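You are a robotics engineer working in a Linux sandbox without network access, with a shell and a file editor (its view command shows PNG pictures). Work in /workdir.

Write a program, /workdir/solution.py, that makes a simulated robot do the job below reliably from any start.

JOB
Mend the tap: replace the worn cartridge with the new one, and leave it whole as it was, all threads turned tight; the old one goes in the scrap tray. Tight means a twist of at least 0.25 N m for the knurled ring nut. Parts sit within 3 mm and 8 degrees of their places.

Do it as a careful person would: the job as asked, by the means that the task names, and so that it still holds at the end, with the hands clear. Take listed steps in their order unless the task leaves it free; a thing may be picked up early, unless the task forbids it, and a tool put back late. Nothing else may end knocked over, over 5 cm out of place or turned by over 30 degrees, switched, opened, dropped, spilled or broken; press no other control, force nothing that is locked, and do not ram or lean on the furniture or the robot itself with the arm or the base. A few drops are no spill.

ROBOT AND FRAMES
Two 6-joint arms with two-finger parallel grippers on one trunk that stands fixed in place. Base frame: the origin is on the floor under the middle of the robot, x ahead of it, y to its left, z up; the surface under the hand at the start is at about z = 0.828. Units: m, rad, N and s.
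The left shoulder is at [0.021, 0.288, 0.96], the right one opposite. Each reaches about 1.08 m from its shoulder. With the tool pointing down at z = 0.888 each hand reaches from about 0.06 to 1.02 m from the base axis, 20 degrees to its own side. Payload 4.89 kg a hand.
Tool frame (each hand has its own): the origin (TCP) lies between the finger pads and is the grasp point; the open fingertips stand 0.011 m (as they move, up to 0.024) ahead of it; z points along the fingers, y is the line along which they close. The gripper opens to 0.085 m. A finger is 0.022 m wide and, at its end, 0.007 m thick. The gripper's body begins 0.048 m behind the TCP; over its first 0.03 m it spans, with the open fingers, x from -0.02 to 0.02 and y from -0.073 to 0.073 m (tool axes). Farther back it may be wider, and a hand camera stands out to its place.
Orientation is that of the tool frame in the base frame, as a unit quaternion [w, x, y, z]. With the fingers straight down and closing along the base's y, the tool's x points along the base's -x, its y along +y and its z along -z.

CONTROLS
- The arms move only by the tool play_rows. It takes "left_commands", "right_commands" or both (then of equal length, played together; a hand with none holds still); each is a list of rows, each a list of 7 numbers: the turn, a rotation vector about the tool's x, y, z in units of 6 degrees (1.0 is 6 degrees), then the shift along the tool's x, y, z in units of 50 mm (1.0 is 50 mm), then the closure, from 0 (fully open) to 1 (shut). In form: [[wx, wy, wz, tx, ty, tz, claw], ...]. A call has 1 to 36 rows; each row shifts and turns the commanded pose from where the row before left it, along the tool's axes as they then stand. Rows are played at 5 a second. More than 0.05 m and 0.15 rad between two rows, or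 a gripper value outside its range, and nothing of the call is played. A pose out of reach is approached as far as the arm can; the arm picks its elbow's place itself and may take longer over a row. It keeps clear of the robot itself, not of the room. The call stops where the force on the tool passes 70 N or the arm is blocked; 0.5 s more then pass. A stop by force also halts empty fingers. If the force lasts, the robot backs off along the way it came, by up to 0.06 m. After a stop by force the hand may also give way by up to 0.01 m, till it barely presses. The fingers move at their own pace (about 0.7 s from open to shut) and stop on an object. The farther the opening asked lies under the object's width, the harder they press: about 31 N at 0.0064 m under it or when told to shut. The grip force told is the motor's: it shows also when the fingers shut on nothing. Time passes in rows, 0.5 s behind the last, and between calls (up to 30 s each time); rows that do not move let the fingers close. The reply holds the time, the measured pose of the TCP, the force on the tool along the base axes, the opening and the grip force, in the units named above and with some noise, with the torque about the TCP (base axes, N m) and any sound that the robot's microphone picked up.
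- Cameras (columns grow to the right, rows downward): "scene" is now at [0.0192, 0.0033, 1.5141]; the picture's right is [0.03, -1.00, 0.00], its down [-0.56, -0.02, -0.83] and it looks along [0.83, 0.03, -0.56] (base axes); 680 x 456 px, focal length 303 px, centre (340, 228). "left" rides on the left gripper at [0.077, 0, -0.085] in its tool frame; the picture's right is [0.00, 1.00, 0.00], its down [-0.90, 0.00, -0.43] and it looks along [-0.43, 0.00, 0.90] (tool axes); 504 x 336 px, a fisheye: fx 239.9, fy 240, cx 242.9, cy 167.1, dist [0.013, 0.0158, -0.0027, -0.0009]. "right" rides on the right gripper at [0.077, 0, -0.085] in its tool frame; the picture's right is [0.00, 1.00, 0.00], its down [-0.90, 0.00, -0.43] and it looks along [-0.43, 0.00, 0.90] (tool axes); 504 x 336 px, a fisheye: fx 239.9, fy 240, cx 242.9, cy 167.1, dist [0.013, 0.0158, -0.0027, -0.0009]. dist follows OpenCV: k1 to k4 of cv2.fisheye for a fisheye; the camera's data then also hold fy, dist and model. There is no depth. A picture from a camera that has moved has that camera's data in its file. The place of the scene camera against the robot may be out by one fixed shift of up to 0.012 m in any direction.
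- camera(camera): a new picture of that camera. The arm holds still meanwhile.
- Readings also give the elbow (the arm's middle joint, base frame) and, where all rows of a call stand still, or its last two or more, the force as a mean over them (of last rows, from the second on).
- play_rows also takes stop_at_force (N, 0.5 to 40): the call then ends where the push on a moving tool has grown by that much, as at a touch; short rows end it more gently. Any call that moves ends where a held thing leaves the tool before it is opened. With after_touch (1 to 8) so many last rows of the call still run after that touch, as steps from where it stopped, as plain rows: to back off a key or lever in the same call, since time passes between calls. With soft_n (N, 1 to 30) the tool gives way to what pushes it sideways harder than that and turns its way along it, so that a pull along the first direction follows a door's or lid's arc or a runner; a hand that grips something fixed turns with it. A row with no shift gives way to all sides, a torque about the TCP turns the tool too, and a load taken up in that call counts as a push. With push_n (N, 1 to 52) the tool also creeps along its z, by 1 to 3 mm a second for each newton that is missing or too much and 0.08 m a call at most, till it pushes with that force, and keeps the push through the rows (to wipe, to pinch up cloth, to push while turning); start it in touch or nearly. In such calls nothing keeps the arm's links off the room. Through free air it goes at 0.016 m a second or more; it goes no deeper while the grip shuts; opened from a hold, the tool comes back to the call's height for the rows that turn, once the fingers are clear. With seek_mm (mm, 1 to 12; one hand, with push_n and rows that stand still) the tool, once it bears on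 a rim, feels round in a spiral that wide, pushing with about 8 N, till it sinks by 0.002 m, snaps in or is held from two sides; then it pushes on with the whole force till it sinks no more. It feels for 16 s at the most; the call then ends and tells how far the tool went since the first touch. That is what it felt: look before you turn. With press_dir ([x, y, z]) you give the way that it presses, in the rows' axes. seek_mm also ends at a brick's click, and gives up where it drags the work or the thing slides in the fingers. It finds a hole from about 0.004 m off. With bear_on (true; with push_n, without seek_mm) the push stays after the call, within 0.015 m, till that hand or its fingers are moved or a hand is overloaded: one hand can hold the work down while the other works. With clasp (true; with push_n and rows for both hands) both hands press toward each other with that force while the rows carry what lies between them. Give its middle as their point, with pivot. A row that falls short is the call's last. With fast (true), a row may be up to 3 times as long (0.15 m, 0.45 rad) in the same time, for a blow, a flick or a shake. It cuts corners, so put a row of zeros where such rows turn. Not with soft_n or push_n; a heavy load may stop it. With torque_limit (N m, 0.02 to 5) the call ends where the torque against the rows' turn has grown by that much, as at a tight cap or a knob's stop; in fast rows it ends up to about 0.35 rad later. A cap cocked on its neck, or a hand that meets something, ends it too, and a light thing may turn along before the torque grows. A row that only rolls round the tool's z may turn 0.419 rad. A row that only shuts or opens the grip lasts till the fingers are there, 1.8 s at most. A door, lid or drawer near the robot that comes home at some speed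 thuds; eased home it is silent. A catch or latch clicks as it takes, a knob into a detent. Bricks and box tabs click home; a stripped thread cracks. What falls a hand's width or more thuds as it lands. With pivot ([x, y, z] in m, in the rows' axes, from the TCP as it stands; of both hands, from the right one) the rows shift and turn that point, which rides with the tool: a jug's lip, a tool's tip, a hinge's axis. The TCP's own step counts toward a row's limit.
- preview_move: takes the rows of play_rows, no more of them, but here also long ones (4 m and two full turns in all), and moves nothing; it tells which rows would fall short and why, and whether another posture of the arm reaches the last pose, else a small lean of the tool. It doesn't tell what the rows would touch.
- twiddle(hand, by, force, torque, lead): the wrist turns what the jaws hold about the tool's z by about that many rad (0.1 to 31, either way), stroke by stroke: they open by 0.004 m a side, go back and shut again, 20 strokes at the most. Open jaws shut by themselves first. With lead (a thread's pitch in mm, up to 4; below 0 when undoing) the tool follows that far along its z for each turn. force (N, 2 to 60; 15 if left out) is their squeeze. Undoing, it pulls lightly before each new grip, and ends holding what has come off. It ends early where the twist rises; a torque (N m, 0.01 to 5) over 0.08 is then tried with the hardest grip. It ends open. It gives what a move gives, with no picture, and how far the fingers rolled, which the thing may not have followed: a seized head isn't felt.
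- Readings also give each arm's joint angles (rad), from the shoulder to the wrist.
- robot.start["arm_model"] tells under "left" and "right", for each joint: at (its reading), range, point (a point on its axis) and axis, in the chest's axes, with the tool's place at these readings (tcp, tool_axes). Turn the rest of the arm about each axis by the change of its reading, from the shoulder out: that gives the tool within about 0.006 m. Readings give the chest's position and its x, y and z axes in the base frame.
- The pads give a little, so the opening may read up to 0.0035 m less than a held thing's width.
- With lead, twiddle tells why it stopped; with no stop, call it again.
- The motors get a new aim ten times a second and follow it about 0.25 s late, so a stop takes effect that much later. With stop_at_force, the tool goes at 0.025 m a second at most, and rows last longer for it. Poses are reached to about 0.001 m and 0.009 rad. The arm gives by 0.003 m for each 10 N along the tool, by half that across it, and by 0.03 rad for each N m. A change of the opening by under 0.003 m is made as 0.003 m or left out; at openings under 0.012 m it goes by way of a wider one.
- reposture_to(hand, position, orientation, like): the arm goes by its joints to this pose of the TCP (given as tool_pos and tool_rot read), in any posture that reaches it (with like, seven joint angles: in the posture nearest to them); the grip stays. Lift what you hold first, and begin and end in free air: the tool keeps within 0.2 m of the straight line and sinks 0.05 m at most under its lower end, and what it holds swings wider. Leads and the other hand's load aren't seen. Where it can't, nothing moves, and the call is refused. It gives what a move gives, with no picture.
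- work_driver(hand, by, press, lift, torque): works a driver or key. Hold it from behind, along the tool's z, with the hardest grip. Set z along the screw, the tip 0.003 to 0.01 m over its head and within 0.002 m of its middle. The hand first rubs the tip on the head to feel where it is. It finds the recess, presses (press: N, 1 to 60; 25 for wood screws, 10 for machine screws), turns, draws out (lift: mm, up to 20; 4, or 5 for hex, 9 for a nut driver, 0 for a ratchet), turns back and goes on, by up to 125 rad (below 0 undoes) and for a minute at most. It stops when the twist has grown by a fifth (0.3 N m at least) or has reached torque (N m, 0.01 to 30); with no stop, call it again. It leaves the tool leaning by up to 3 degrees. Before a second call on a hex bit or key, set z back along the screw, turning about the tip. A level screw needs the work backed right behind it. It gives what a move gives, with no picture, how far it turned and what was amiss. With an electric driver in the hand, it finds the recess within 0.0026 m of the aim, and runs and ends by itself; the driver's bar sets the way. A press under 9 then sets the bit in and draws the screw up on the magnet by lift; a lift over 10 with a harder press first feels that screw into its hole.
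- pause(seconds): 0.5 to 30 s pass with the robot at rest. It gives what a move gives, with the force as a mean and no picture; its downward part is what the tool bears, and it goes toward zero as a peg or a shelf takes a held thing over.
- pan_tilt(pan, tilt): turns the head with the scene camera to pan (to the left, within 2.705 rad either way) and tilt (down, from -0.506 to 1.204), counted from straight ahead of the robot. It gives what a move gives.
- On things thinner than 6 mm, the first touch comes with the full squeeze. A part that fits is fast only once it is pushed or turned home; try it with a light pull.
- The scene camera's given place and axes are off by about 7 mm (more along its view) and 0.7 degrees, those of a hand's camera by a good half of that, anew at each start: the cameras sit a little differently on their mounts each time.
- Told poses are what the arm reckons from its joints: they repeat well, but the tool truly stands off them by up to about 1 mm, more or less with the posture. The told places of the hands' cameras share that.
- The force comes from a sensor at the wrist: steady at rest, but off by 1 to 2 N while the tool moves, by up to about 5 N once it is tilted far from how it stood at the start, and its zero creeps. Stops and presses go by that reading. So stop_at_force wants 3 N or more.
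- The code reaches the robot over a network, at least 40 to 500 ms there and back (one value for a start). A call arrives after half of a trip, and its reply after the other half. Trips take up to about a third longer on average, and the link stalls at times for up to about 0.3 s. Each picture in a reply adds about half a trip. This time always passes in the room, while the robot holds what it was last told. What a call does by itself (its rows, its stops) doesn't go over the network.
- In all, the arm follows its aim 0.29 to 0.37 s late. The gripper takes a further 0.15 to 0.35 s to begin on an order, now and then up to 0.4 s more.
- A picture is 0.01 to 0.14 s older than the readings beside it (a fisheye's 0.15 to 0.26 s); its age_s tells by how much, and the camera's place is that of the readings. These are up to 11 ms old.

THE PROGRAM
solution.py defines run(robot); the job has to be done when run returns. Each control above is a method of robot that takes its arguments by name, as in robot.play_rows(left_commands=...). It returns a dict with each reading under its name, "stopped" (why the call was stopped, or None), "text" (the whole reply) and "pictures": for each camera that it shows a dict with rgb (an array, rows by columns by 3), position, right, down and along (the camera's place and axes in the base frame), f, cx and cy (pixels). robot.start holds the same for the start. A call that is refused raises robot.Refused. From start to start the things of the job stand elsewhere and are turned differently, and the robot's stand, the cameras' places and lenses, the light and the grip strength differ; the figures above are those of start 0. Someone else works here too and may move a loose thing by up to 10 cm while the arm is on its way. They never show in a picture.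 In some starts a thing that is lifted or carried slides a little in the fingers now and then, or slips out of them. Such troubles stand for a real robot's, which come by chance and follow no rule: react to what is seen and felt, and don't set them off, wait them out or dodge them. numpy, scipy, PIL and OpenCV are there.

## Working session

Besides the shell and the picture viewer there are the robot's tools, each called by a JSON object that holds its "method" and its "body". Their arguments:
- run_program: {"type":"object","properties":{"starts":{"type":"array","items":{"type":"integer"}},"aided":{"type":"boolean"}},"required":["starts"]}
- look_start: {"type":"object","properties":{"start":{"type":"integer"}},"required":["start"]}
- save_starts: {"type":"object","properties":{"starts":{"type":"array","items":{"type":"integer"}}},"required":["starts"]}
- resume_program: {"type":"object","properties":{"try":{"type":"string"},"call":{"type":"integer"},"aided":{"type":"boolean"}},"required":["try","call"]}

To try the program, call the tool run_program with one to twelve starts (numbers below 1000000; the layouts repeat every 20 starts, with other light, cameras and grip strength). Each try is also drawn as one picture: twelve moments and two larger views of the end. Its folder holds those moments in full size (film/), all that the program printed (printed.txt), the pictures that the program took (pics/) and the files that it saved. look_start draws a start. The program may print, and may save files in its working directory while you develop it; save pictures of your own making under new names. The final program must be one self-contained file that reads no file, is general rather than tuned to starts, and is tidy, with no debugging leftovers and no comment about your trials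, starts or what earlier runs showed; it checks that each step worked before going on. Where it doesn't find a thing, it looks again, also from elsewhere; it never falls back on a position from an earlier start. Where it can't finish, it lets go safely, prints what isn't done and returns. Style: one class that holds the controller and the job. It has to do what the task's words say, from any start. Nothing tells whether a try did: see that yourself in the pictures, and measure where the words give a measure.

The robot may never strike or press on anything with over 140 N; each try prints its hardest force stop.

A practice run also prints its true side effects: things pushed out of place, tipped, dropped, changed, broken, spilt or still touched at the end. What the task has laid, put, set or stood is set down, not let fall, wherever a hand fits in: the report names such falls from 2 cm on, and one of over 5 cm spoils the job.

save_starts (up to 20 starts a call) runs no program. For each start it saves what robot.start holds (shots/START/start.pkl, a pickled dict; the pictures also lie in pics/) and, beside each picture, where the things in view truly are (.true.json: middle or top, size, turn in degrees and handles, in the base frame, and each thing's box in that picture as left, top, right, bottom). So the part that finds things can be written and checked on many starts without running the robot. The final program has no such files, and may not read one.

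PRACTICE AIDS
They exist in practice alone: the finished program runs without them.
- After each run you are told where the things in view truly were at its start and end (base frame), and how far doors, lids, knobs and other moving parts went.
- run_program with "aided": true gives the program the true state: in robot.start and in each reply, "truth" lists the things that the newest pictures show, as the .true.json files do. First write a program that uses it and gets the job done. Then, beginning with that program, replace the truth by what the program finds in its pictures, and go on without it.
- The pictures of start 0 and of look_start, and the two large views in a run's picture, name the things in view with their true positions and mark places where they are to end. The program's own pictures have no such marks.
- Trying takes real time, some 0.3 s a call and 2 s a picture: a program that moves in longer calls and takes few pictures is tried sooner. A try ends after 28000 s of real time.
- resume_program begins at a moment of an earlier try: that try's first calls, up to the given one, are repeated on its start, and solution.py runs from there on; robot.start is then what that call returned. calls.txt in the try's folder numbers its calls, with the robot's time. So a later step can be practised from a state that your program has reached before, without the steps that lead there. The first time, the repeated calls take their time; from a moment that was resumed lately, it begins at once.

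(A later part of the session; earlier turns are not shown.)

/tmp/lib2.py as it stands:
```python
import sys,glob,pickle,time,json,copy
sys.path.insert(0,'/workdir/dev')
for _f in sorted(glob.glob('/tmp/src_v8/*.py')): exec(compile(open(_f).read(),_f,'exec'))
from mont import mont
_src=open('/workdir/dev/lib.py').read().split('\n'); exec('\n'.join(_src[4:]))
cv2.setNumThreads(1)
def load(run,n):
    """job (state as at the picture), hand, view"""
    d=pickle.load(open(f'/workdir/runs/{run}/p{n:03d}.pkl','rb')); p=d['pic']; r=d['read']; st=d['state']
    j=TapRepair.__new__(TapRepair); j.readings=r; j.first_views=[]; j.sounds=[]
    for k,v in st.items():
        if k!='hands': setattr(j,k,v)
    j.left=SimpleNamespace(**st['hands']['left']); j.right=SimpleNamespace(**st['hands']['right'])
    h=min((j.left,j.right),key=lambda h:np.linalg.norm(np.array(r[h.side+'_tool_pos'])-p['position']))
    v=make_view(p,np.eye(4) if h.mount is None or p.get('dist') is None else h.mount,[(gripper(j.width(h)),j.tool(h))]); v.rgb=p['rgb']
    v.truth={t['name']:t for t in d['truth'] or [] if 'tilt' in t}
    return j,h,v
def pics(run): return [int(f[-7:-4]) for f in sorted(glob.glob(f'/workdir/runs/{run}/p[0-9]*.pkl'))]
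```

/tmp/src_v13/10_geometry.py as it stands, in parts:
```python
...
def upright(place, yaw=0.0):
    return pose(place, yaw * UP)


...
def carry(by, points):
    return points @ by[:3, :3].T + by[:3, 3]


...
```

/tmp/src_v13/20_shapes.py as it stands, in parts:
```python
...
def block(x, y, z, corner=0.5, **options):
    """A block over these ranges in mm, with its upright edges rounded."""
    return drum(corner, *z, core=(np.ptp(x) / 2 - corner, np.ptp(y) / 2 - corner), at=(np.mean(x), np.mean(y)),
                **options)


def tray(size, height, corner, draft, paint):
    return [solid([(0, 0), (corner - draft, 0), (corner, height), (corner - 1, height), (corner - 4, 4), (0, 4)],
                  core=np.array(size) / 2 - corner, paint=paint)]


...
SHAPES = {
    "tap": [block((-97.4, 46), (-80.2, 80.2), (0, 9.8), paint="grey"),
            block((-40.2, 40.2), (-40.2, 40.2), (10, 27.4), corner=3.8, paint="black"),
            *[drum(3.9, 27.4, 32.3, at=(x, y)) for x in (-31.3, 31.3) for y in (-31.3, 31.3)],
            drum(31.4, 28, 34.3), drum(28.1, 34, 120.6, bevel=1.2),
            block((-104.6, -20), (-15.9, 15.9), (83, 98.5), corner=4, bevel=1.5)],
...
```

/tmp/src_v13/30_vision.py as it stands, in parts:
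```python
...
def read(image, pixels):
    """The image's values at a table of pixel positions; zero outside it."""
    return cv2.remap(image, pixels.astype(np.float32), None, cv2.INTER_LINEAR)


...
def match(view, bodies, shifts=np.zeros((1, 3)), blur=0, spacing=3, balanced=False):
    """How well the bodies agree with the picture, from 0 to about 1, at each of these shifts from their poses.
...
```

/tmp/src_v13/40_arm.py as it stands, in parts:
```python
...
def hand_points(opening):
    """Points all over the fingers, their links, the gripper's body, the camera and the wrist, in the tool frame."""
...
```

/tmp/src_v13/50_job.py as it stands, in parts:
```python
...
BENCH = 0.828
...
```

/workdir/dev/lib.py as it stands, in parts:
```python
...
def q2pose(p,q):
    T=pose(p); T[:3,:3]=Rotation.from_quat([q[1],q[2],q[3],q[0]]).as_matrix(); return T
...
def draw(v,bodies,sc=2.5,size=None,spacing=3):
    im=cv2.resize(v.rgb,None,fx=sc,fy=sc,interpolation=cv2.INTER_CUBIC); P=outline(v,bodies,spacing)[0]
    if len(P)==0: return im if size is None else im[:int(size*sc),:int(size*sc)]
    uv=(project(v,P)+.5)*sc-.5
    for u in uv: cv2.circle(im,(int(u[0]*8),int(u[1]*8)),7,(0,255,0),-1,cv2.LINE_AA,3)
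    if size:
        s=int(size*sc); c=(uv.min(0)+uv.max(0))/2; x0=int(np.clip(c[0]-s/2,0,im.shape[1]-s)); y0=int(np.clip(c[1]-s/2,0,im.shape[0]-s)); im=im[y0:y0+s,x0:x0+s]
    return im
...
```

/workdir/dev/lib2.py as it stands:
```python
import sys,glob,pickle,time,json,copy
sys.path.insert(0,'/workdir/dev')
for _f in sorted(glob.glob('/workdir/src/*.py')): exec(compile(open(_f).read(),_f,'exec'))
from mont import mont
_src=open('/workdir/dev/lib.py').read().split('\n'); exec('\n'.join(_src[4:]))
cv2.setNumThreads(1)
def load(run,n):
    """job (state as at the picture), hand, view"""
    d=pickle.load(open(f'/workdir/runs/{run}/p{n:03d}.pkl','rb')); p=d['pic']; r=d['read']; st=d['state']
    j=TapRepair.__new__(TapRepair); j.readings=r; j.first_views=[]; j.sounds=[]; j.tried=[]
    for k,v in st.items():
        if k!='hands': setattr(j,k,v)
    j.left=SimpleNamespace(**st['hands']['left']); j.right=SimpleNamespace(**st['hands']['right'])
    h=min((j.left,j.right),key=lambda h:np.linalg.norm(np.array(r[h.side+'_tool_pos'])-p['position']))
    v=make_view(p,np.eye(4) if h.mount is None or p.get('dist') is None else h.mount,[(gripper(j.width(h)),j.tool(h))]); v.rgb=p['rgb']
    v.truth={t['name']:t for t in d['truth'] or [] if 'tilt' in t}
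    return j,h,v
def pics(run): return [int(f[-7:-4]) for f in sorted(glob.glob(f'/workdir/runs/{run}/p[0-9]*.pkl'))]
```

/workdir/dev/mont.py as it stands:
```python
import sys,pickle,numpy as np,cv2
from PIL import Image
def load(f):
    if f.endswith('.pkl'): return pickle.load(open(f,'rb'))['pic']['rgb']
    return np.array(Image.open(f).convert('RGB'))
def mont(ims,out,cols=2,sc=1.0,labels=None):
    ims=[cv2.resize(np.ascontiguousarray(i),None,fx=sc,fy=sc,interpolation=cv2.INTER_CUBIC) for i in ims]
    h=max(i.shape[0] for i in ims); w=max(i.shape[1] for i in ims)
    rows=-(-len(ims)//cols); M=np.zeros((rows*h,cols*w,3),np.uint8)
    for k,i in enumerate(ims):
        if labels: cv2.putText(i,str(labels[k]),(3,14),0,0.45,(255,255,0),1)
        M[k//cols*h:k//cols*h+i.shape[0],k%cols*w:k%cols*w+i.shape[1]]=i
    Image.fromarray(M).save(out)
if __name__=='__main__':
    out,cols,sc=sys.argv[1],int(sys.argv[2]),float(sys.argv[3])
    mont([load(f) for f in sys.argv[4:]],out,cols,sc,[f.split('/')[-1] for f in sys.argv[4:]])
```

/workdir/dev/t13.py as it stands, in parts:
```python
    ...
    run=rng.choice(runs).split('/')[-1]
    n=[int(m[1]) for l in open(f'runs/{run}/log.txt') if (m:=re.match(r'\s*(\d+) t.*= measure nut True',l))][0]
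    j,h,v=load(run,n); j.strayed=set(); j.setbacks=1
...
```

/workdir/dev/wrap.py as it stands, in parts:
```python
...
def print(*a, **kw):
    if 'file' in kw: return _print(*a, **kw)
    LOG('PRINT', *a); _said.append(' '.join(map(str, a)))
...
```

View /workdir/runs/050_start244/film.png

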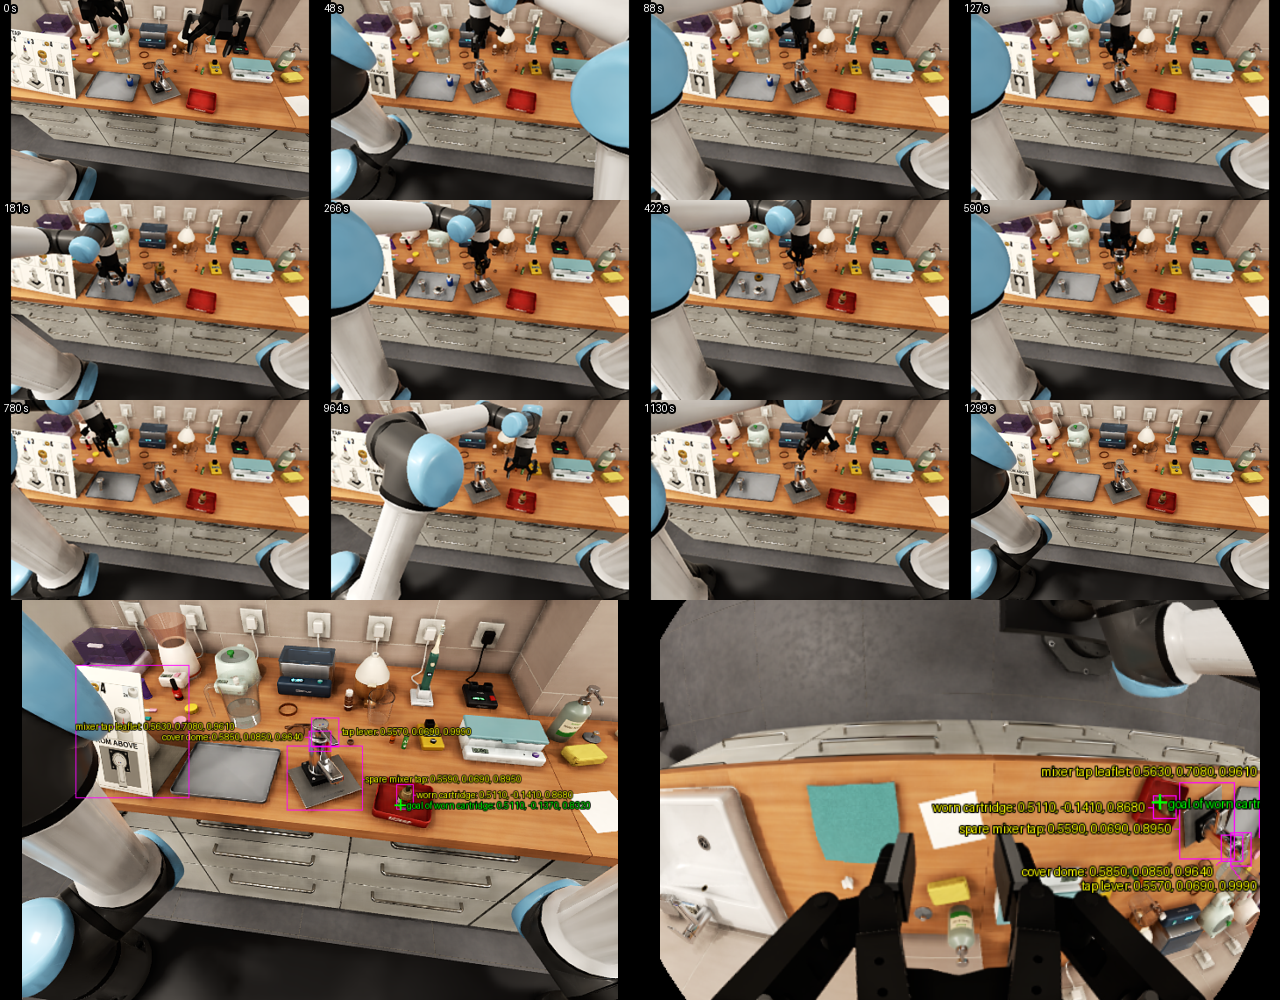

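```bash
cd /workdir; export OMP_NUM_THREADS=1 OPENBLAS_NUM_THREADS=1; cat src/20_shapes.py; sed -n 60,150p src/30_vision.py
```

```text
# ---------------------------------------------------------------------------------------------- shapes

def bevelled(profile, bevel):
    """The profile with its corners rounded, but for those on the axis."""
    points = []
    for before, corner, after in zip(np.roll(profile, 1, 0), profile, np.roll(profile, -1, 0)):
        back, on = bevel * unit(before - corner), bevel * unit(after - corner)
        points += [corner + back, corner + 0.3 * (back + on), corner + on] if bevel and corner[0] else [corner]
    return np.array(points)


def solid(profile, bevel=0.0, core=(0, 0), at=(0, 0), slope=0.0, paint=None):
    """A profile of (radius, height) points in mm, swept round a rectangle of half sizes `core` that lies at `at`.

    The profile runs anticlockwise. With no core the solid is a turned part; with one it is a rounded block or a
    tray. A slope shears it upward along -x. Its edge samples hold a point, the edge's direction and the normals of
    the two faces that meet there.
    """
    profile, core, centre = bevelled(np.array(profile), bevel) * MM, np.array(core) * MM, np.array([*at, 0]) * MM
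    step = TURN / 48
    angles = (np.arange(48) + 0.5) * step
    arc = np.c_[np.cos(angles), np.sin(angles)]
    outline = [np.c_[np.sign(arc) * core, arc]]
    for axis in (0, 1):
        for along in np.arange(MM - core[axis], core[axis], 2 * MM):
            outline += [np.roll([[along, side * core[1 - axis]], [0, side]], axis, 1).reshape(1, 4) for side in (-1, 1)]
    outline = np.vstack(outline)
    foot, out = np.pad(outline[:, :2], ((0, 0), (0, 1))) + centre, np.pad(outline[:, 2:], ((0, 0), (0, 1)))
    round_about = np.cross(UP, out)
    runs = np.roll(profile, -1, 0) - profile
    samples = []
    for k, (radius, height) in enumerate(profile):
        before, after = unit(runs[k - 1]), unit(runs[k])
        face = after[1] * out - after[0] * UP
        if radius > 0:
            samples.append(np.stack([foot + radius * out + height * UP, round_about,
                                     before[1] * out - before[0] * UP, face], 1))
        length = np.linalg.norm(runs[k])
        for along in np.arange(MM / 2, length, 1.5 * MM) if 2 * radius + runs[k][0] > 0 and after[1] else []:
            r, z = profile[k] + along * after
            lean = after[1] * round_about * step / 2
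            samples.append(np.stack([foot + r * out + z * UP, after[0] * out + after[1] * UP,
                                     face - lean, face + lean], 1)[:48])

    samples = np.concatenate(samples)
    samples[:, :2, 2] -= slope * samples[:, :2, 0]
    samples[:, 2:, 0] += slope * samples[:, 2:, 2]

    cell = MM / 4
    bottom = profile[:, 1].min() - 2 * cell
    cells = np.round((profile - [0, bottom]) / cell).astype(np.int32)
    section = cv2.fillPoly(np.zeros(cells.max(0)[::-1] + 3, np.uint8), [cells], 1)

    def contains(points):
        beyond = np.maximum(np.abs(points[..., :2] - centre[:2]) - core, 0)
        row = np.clip((points[..., 2] + slope * points[..., 0] - bottom) / cell + 0.5, 0, len(section) - 1)
        column = np.minimum(np.hypot(beyond[..., 0], beyond[..., 1]) / cell + 0.5, section.shape[1] - 1)
        return section[row.astype(int), column.astype(int)] > 0

    low, high = samples[:, 0].min(0), samples[:, 0].max(0)
    cloud = np.random.default_rng(0).uniform(low, high, (600, 3))
    return SimpleNamespace(samples=samples, contains=contains, low=low, high=high, paint=paint,
                           cloud=cloud[contains(cloud)][:40])


def drum(radius, bottom, top, **options):
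    return solid([(0, bottom), (radius, bottom), (radius, top), (0, top)], **options)


def block(x, y, z, corner=0.5, **options):
    """A block over these ranges in mm, with its upright edges rounded."""
    return drum(corner, *z, core=(np.ptp(x) / 2 - corner, np.ptp(y) / 2 - corner), at=(np.mean(x), np.mean(y)),
                **options)


def tray(size, height, corner, draft, paint):
    return [solid([(0, 0), (corner - draft, 0), (corner, height), (corner - 1, height), (corner - 4, 4), (0, 4)],
                  core=np.array(size) / 2 - corner, paint=paint)]


def cartridge(body, neck, stem):
    return [drum(17.5, 3, 37.3, bevel=0.4, paint=body), drum(11.8, 37.3, 52.2, bevel=0.5, paint=neck),
            block((-4, 4), (-4, 4), (52.6, 72.3), paint=stem),
            block((-20.5, -17), (-2.4, 2.4), (29.3, 37.3))]


# Each shape stands on z = 0 with its axis along z. The spout, the lever's handle and the lug point along -x.
SHAPES = {
    "tap": [block((-97.4, 46), (-80.2, 80.2), (0, 9.8), paint="grey"),
            block((-40.2, 40.2), (-40.2, 40.2), (10, 27.4), corner=3.8, paint="black"),
            *[drum(3.9, 27.4, 32.3, at=(x, y)) for x in (-31.3, 31.3) for y in (-31.3, 31.3)],
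            drum(31.4, 28, 34.3), drum(28.1, 34, 120.6, bevel=1.2),
            block((-104.6, -20), (-15.9, 15.9), (83, 98.5), corner=4, bevel=1.5)],
    "socket": [solid([(18, 0), (21.2, 0), (21.2, 15.2), (18, 15.2)], paint="brass")],
    "lever": [drum(20.2, 0, 29.5, bevel=2.6),
              block((-85.4, -18), (-8.8, 8.8), (18.5, 24.4), corner=2, bevel=1, slope=0.114),
              drum(2, 28.7, 29.1, at=(-8.2, -4)), drum(2, 28.7, 29.1, at=(-8.2, 4))],
    "dome": [solid([(26, 0.5), (28.5, 0.5), (28.5, 21.5), (27.4, 25.1), (25.3, 28.6), (22.6, 30.9), (18, 31.8),
                    (13.6, 31.8), (13.6, 22), (26, 20)])],
    "nut": [solid([(22, -0.5), (24.6, -0.5), (24.6, 16.5), (12.2, 16.5), (12.2, 12), (22, 12)], bevel=1.2,
                  paint="brass")],
    "new cartridge": cartridge("blue", "grey", "brass"),
    "worn cartridge": cartridge(None, "brass", "green"),
    "parts tray": tray((200, 260), 11.5, 13, 0.3, "grey"),
    "scrap tray": tray((118.5, 138.8), 29.6, 11, 2, "red"),
}
HULLS = {name: np.vstack([part.samples[::5, 0] for part in shape]) for name, shape in SHAPES.items()}

# Hue (degrees), its tolerance and the least saturation of each paint.
HUES = {"red": (349, 21, 0.45), "brass": (42, 11, 0.35), "green": (72, 35, 0.25), "blue": (226, 20, 0.45)}


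def grounded(name, turned, place):
    """The pose in which a thing that is turned like this rests on a floor, with its middle over the place."""
    points = carry(turned, HULLS[name])
    return shifted(turned, place - np.r_[(points.min(0) + points.max(0))[:2] / 2, points[:, 2].min()])


def middle_of(name, where):
    points = carry(where, HULLS[name])
    return (points.min(0) + points.max(0)) / 2


def postures(name, floor, on_axis):
    """Poses that cover the ways in which a part can be turned at a point of a floor or of the tap's axis."""
    leans = [(0, roll) for roll in range(-7 if name == "lever" else 0, 6 if "cartridge" in name else 9)]
    if name == "lever":                 # either end may be propped up on something
        leans += product((-0.35, 0.35), range(-6, 9, 2))
    if name == "lever" and on_axis:     # it may hang on the tap by its hub
        leans += product((-0.8, -1.3), (-1, 0, 1))
    turns = [pose(turn=Rotation.from_euler("ZYX", (yaw * TURN / 24, pitch, roll * np.pi / 8)).as_rotvec())
             for yaw in range(24) for pitch, roll in leans if name not in ("nut", "dome") or yaw == 0 or 0 < roll < 8]
    return [shifted(turned, floor) if on_axis and (name == "lever" or tilt_of(turned) < 0.5)
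            else grounded(name, turned, floor) for turned in turns]
                margin = np.minimum((0.33 - saturation) / 0.1, (value - 0.1) / 0.08)
            elif kind == "black":
                margin = (0.25 - value) / 0.1
            else:
                middle, tolerance, least = HUES[kind]
                margin = np.minimum((tolerance - np.abs(wrap(hue - middle, 360))) / 5, (saturation - least) / 0.15)
                margin = np.minimum(margin, (value - 0.08) / 0.05)
            result = np.clip(margin + 0.5, 0, 1)
        view.maps[kind, blur] = result.astype(np.float32)
    return view.maps[kind, blur]


def changes(view, earlier, known):
    """Per pixel, how much has changed round it since an earlier view from the same place, but for the known hulls."""
    now, near = view.image * np.median(earlier.image / (view.image + 1), (0, 1)), np.ones((5, 5), np.uint8)
    difference = np.maximum(now - cv2.dilate(earlier.image, near), cv2.erode(earlier.image, near) - now).max(2)
    changed = np.clip(difference / 12 - 0.5, 0, 1).astype(np.float32)
    for hull in known:
        border = cv2.convexHull(np.clip(project(view, hull), -999, 1999).astype(np.int32))
        cv2.fillConvexPoly(changed, border, 0)
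        cv2.polylines(changed, [border], True, 0, 7)
    return cv2.GaussianBlur(changed, (0, 0), 8)


def unhidden(view, points, bodies):
    """Which points have none of the (shape, pose) bodies between them and the camera."""
    clear = np.ones(len(points), bool)
    for shape, where in bodies:
        start = carry(inverse(where), points)
        ray = unit(carry(inverse(where), view.pose[:3, 3]) - start) + 1e-9
        for part in shape:
            walls = (np.array([part.low, part.high])[:, None] - start) / ray
            enter, leave = np.maximum(walls.min(0).max(1), 1.2 * MM), walls.max(0).min(1)
            test = clear & (enter < leave)
            if test.any():
                way = np.linspace(enter[test], leave[test], 16)[..., None]
                clear[test] = ~part.contains(start[test] + way * ray[test]).any(0)
    return clear


def in_sight(view, points):
    """Which points lie in the picture with none of the view's blockers before them."""
    pixels = project(view, points)
    framed = np.all((pixels > 4) & (pixels < np.array(view.image.shape[1::-1]) - 5), 1)
    return framed & unhidden(view, points, view.blockers)


def outline(view, bodies, spacing=3):
    """The visible edges of (shape, pose) bodies: points `spacing` pixels apart, directions, and the share in sight."""
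    found = []
    for shape, where in bodies:
        samples = np.concatenate([part.samples for part in shape])
        facing = np.einsum("nkc,nc->nk", samples[:, 2:], carry(inverse(where), view.pose[:3, 3]) - samples[:, 0]) > 0
        crease = np.einsum("nc,nc->n", samples[:, 2], samples[:, 3]) < 0.75
        samples = samples[(facing[:, 0] != facing[:, 1]) | (crease & facing[:, 0])] @ where[:3, :3].T
        samples[:, 0] += where[:3, 3]
        found.append(samples)
    found = np.concatenate(found)
    lifted = found[:, 0] + 0.4 * MM * unit(found[:, 2] + found[:, 3])
    kept = np.flatnonzero(unhidden(view, lifted, bodies))
    kept = kept[np.unique(np.floor(project(view, found[kept, 0]) / spacing) @ [1, 1000], return_index=True)[1]]
    seen = kept[in_sight(view, lifted[kept])]
    return found[seen, 0], found[seen, 1], len(seen) / max(len(kept), 1)


def painted(view, bodies):
    """For each painted solid of the bodies: its paint and points that the view should show in that paint."""
    result = []
    for shape, where in bodies:
        for part in shape:
            if part.paint:
                others = [([other for other in its if other is not part], at) for its, at in bodies]
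                points = carry(where, part.cloud)
                points = points[in_sight(view, points) & unhidden(view, points, others)]
                if len(points) >= 6:
                    result.append((part.paint, points[:20]))
    return result


def edge_normals(view, points, directions):
    along = unit(project(view, points + 1e-4 * directions) - project(view, points))
    return np.stack([-along[..., 1], along[..., 0]], -1)


def match(view, bodies, shifts=np.zeros((1, 3)), blur=0, spacing=3, balanced=False):
    """How well the bodies agree with the picture, from 0 to about 1, at each of these shifts from their poses.

    In a balanced match the edges of all directions count alike, so that one long line cannot pass for a thing.
    """
    points, directions, share = outline(view, bodies, spacing)
    if len(points) * spacing < 40:
```

```bash
cd /workdir; export OMP_NUM_THREADS=1 OPENBLAS_NUM_THREADS=1; cat > dev/lf1.py <<'E'
exec(open('/workdir/dev/lib2.py').read())
import collections
LF={}
runs=sorted(glob.glob('runs/0[345]*_start*'))
def rows(run):
    try: return [json.loads(l) for l in open(run+'/truth.jsonl')]
    except Exception: return []
for run in runs:
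    s=int(run.split('start')[-1])
    for r in rows(run):
        if 'mixer tap leaflet' in r['things']: LF.setdefault(run,r['things']['mixer tap leaflet'])
u=np.linspace(0,1,30)
prism=np.array([[x,s*0.0965*(1-t),0.265*t] for x in np.linspace(-.21,.21,43) for s in(-1,1) for t in u])
by=collections.defaultdict(list)
for run,l in LF.items():
    T=upright((l[0],l[1],BENCH),np.radians(l[3])); tree=cKDTree(carry(T,prism)); best=(9,0)
    R=rows(run); tray=next((r['things']['tap parts tray'] for r in R if 'tap parts tray' in r['things']),None)
    for r in R:
        if r['L'] is None or r['L'][1]<0.25: continue
        d=tree.query(carry(q2pose(r['L'],r['Lq']),hand_points(r['Lw'])[::2]))[0].min()
        best=min(best,(d,r['n']))
    by[int(run.split('start')[-1])%20].append((round(best[0]*1e3),best[1],run[5:],l[:4],tray and tray[:4]))
for k in sorted(by):
    b=sorted(by[k]); print(k,b[0][3],b[0][4],[x[:3] for x in b[:3]],len(b))
E
python dev/lf1.py
```

```text
0 [0.62, 0.607, 0.961, -91.0] [0.621, 0.235, 0.834, -82.0] [(15, 75, '032_start40'), (17, 81, '037_start60'), (17, 83, '046_start220')] 4
1 [0.7, 0.747, 0.961, -94.0] [0.694, 0.322, 0.834, -93.0] [(62, 288, '032_start41'), (63, 330, '047_start241'), (64, 68, '045_start201')] 7
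2 [0.638, 0.743, 0.961, -91.0] [0.663, 0.31, 0.834, -90.0] [(5, 76, '038_start2'), (82, 303, '046_start222'), (83, 76, '032_start42')] 5
4 [0.561, 0.709, 0.961, -96.0] [0.564, 0.34, 0.834, -90.0] [(2, 308, '050_start244'), (15, 303, '046_start224'), (16, 74, '040_start64')] 4
5 [0.573, 0.66, 0.961, -92.0] [0.564, 0.279, 0.834, -92.0] [(0, 2279, '038_start5'), (29, 84, '040_start65'), (29, 84, '050_start245')] 5
6 [0.601, 0.796, 0.961, -90.0] [0.598, 0.327, 0.834, -87.0] [(90, 353, '043_start1006'), (112, 74, '050_start1006'), (135, 81, '040_start66')] 4
7 [0.531, 0.767, 0.961, -88.0] [0.51, 0.276, 0.834, -96.0] [(137, 78, '040_start67'), (137, 82, '050_start247'), (138, 79, '046_start227')] 4
8 [0.648, 0.604, 0.961, -92.0] [0.678, 0.194, 0.834, -86.0] [(55, 81, '040_start68'), (55, 312, '046_start228'), (56, 81, '036_start48')] 6
9 [0.505, 0.701, 0.961, -88.0] [0.507, 0.316, 0.834, -84.0] [(2, 310, '033_start49'), (26, 226, '040_start69'), (29, 86, '030_start9')] 9
10 [0.576, 0.698, 0.961, -87.0] [0.554, 0.247, 0.834, -86.0] [(116, 80, '046_start230'), (116, 81, '037_start50'), (117, 79, '040_start70')] 5
11 [0.531, 0.653, 0.961, -90.0] [0.512, 0.208, 0.834, -94.0] [(2, 162, '038_start11'), (92, 81, '037_start51'), (94, 84, '040_start71')] 6
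12 [0.615, 0.669, 0.961, -86.0] [0.614, 0.29, 0.834, -90.0] [(26, 80, '044_start212'), (26, 228, '047_start232'), (27, 82, '040_start72')] 5
13 [0.561, 0.729, 0.961, -87.0] [0.56, 0.258, 0.834, -93.0] [(2, 100, '049_start2013'), (89, 575, '038_start13'), (116, 83, '044_start213')] 7
14 [0.604, 0.65, 0.961, -89.0] [0.62, 0.225, 0.834, -93.0] [(65, 381, '044_start214'), (67, 74, '037_start54'), (68, 309, '047_start234')] 4
15 [0.554, 0.782, 0.961, -92.0] [0.58, 0.337, 0.834, -91.0] [(96, 308, '047_start235'), (96, 368, '044_start215'), (97, 301, '037_start55')] 3
16 [0.56, 0.718, 0.961, -95.0] [0.552, 0.281, 0.834, -92.0] [(81, 389, '037_start56'), (84, 326, '030_start16'), (85, 79, '044_start216')] 5
17 [0.612, 0.71, 0.961, -93.0] [0.598, 0.247, 0.834, -92.0] [(57, 1039, '038_start17'), (100, 335, '047_start237'), (101, 301, '044_start217')] 4
18 [0.707, 0.726, 0.961, -88.0] [0.7, 0.343, 0.834, -95.0] [(49, 81, '037_start58'), (49, 82, '044_start218'), (50, 73, '047_start238')] 3
19 [0.674, 0.719, 0.961, -91.0] [0.682, 0.349, 0.834, -93.0] [(36, 86, '047_start239'), (37, 76, '044_start219'), (38, 73, '037_start59')] 4
```

```bash
cd /workdir; export OMP_NUM_THREADS=1 OPENBLAS_NUM_THREADS=1; cat > dev/lf2.py <<'E'
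exec(open('/workdir/dev/lib2.py').read())
SHAPES['leaflet']=[block((-96.5,0),(-210,210),(262,265),slope=-2.746),block((0,96.5),(-210,210),(262,265),slope=2.746)]
def leaf(run):
    for l in open(f'runs/{run}/truth.jsonl'):
        t=json.loads(l)['things'].get('mixer tap leaflet')
        if t: return upright((t[0],t[1],BENCH),np.radians(t[3]+90))
if __name__=='__main__':
  ims=[]
  for run in ('050_start244','050_start247','046_start220'):
    P=pics(run)
    for n in (P[0],P[16]):
        j,h,v=load(run,n); im=draw(v,[(SHAPES['leaflet'],leaf(run))],1.5,spacing=6); ims.append(cv2.resize(im,(900,600)))
  cv2.imwrite('view/a.png',np.vstack([np.hstack(ims[i:i+2]) for i in (0,2,4)])[...,::-1])
E
python dev/lf2.py
```

```text
(no output)
```

View /workdir/view/a.png

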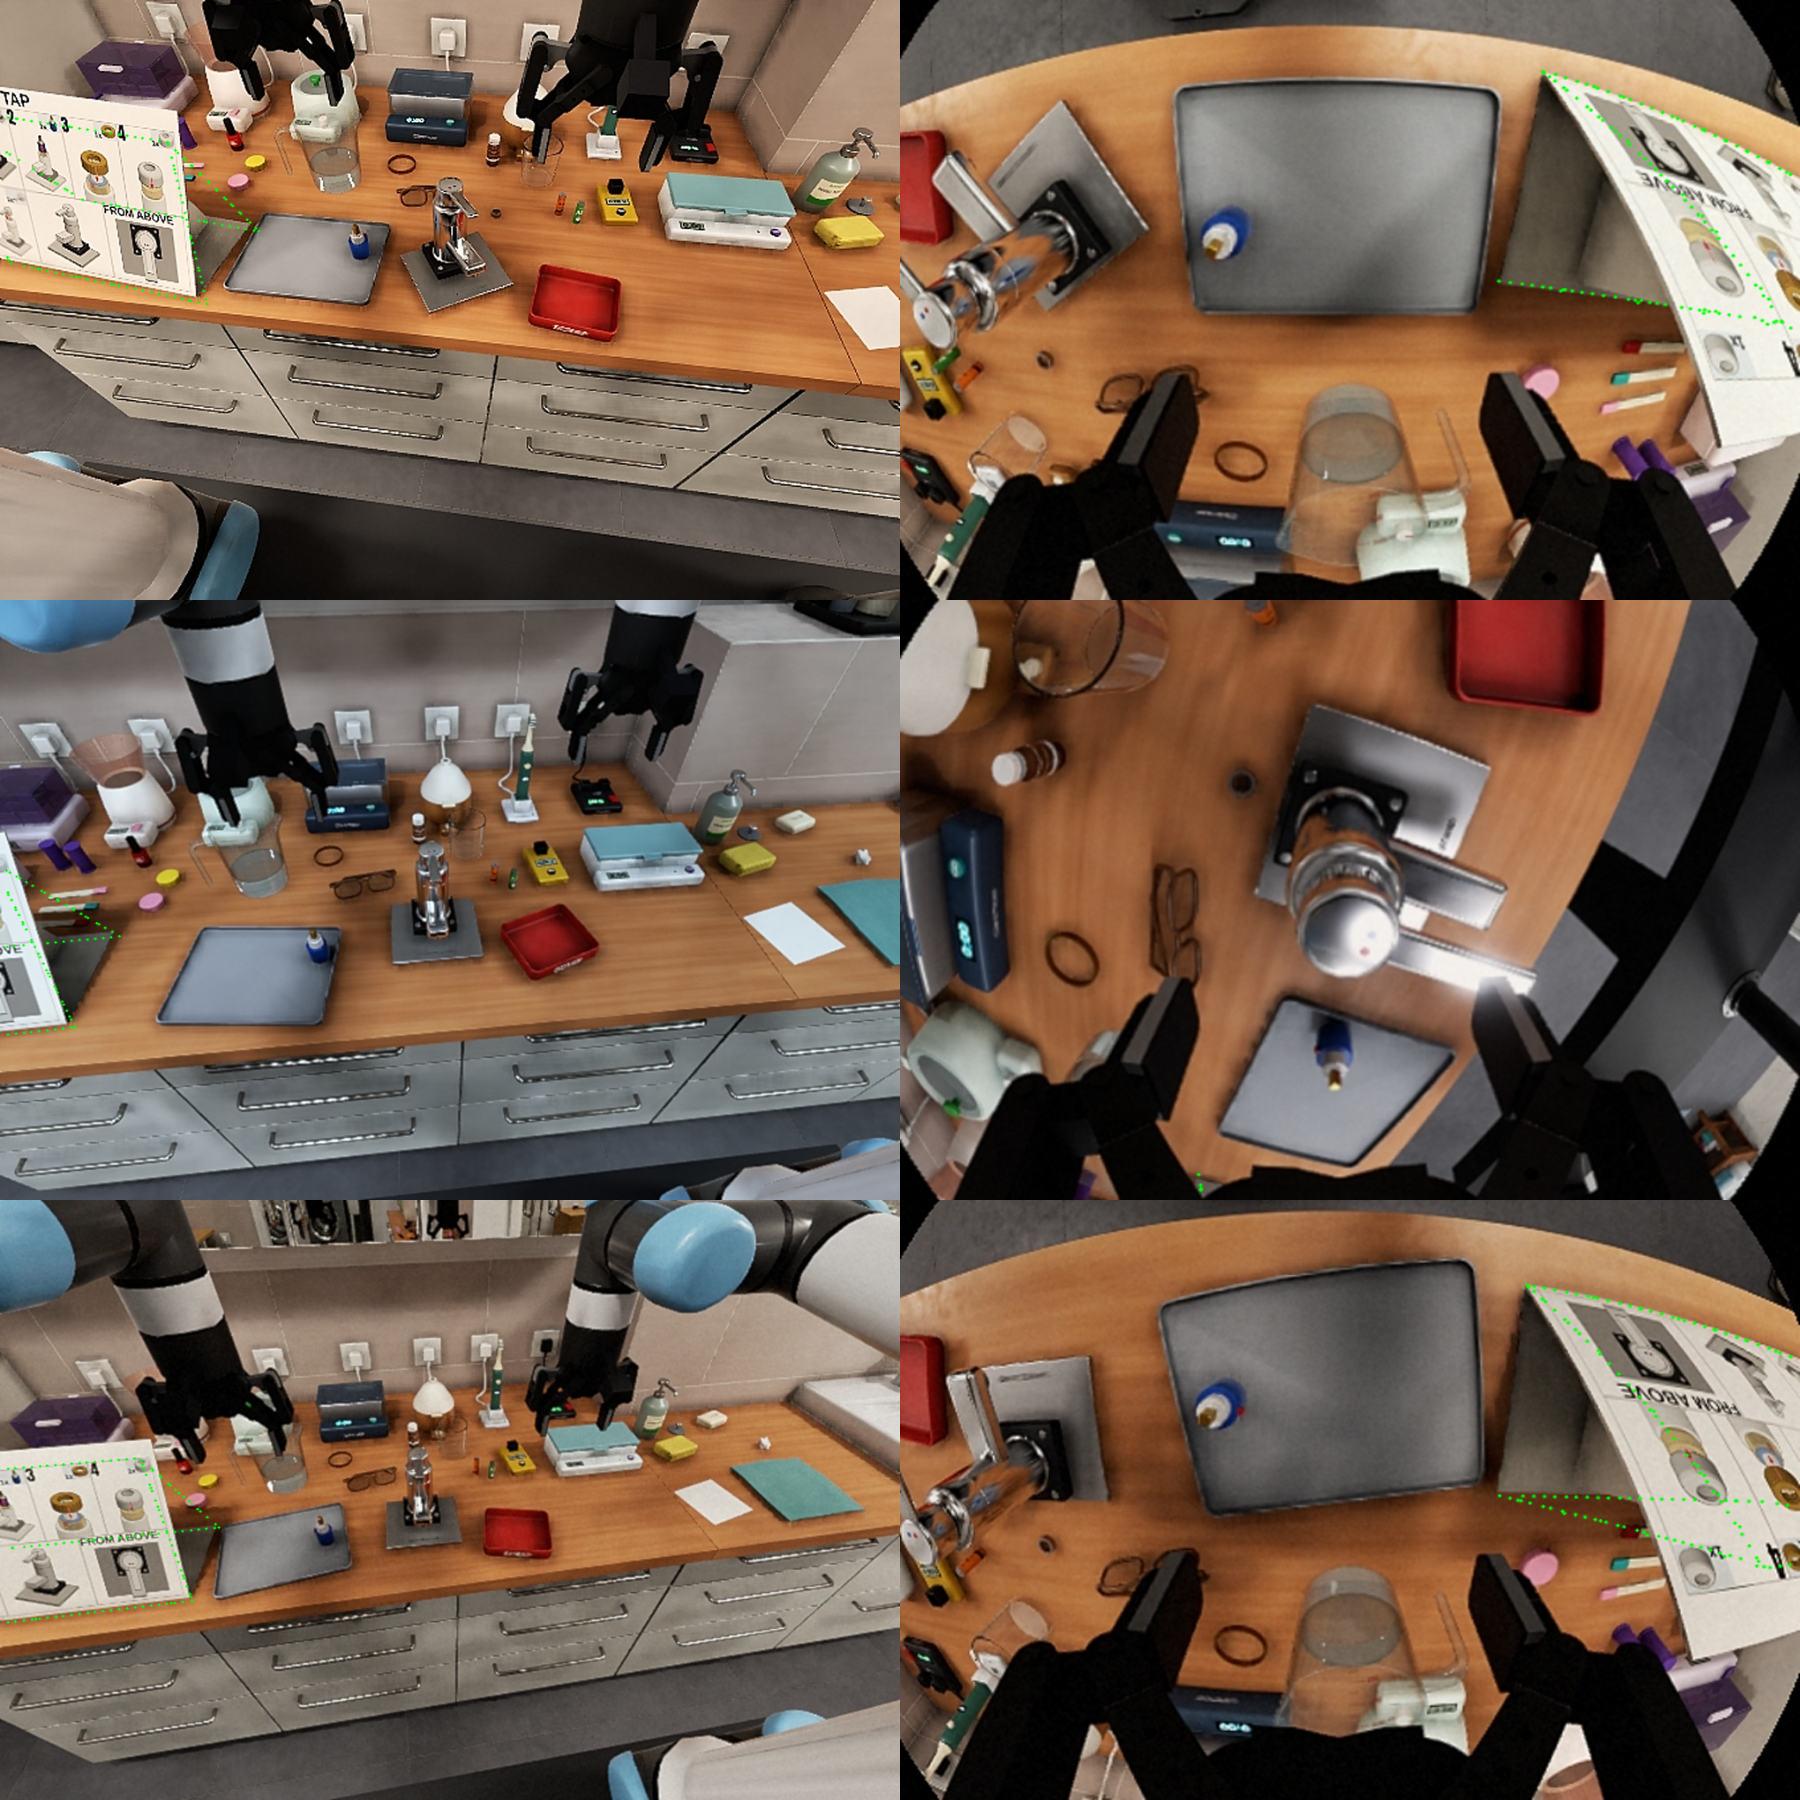

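```bash
cd /workdir; export OMP_NUM_THREADS=1 OPENBLAS_NUM_THREADS=1; cat > dev/lf2.py <<'E'
exec(open('/workdir/dev/lib2.py').read())
def mk(xt,x0=-96.5):
    s=265/(xt-x0); z=-s*x0
    return [block((x0,xt),(-210,210),(z-3,z),slope=-s),block((x0,96.5),(-210,210),(0,3))]
def leaf(run):
    for l in open(f'runs/{run}/truth.jsonl'):
        t=json.loads(l)['things'].get('mixer tap leaflet')
        if t: return upright((t[0],t[1],BENCH),np.radians(t[3]+90))
def trayview(run):
    for l in open(f'runs/{run}/log.txt'):
        if '= calibrate left' in l:
            n=int(l.split()[0]); P=pics(run); j=load(run,P[P.index(n)+1])[0]; _,h,v=load(run,n); v.pose=v.told@j.left.mount; return j,v
if __name__=='__main__':
  ims=[]
  for xt in (37,47,57):
    for run in ('050_start244','050_start247','046_start220'):
        j,v=trayview(run); im=draw(v,[(mk(xt),leaf(run))],2,spacing=4); ims.append(im[:,550:]); print(xt,run,match(v,[(mk(xt),leaf(run))]))
  cv2.imwrite('view/a.png',np.vstack([np.hstack(ims[i:i+3]) for i in (0,3,6)])[...,::-1])
E
python dev/lf2.py
```

```text
37 050_start244 [0.5]
37 050_start247 [0.57]
37 046_start220 [0.54]
47 050_start244 [0.59]
47 050_start247 [0.73]
47 046_start220 [0.63]
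57 050_start244 [0.61]
57 050_start247 [0.54]
57 046_start220 [0.56]
```

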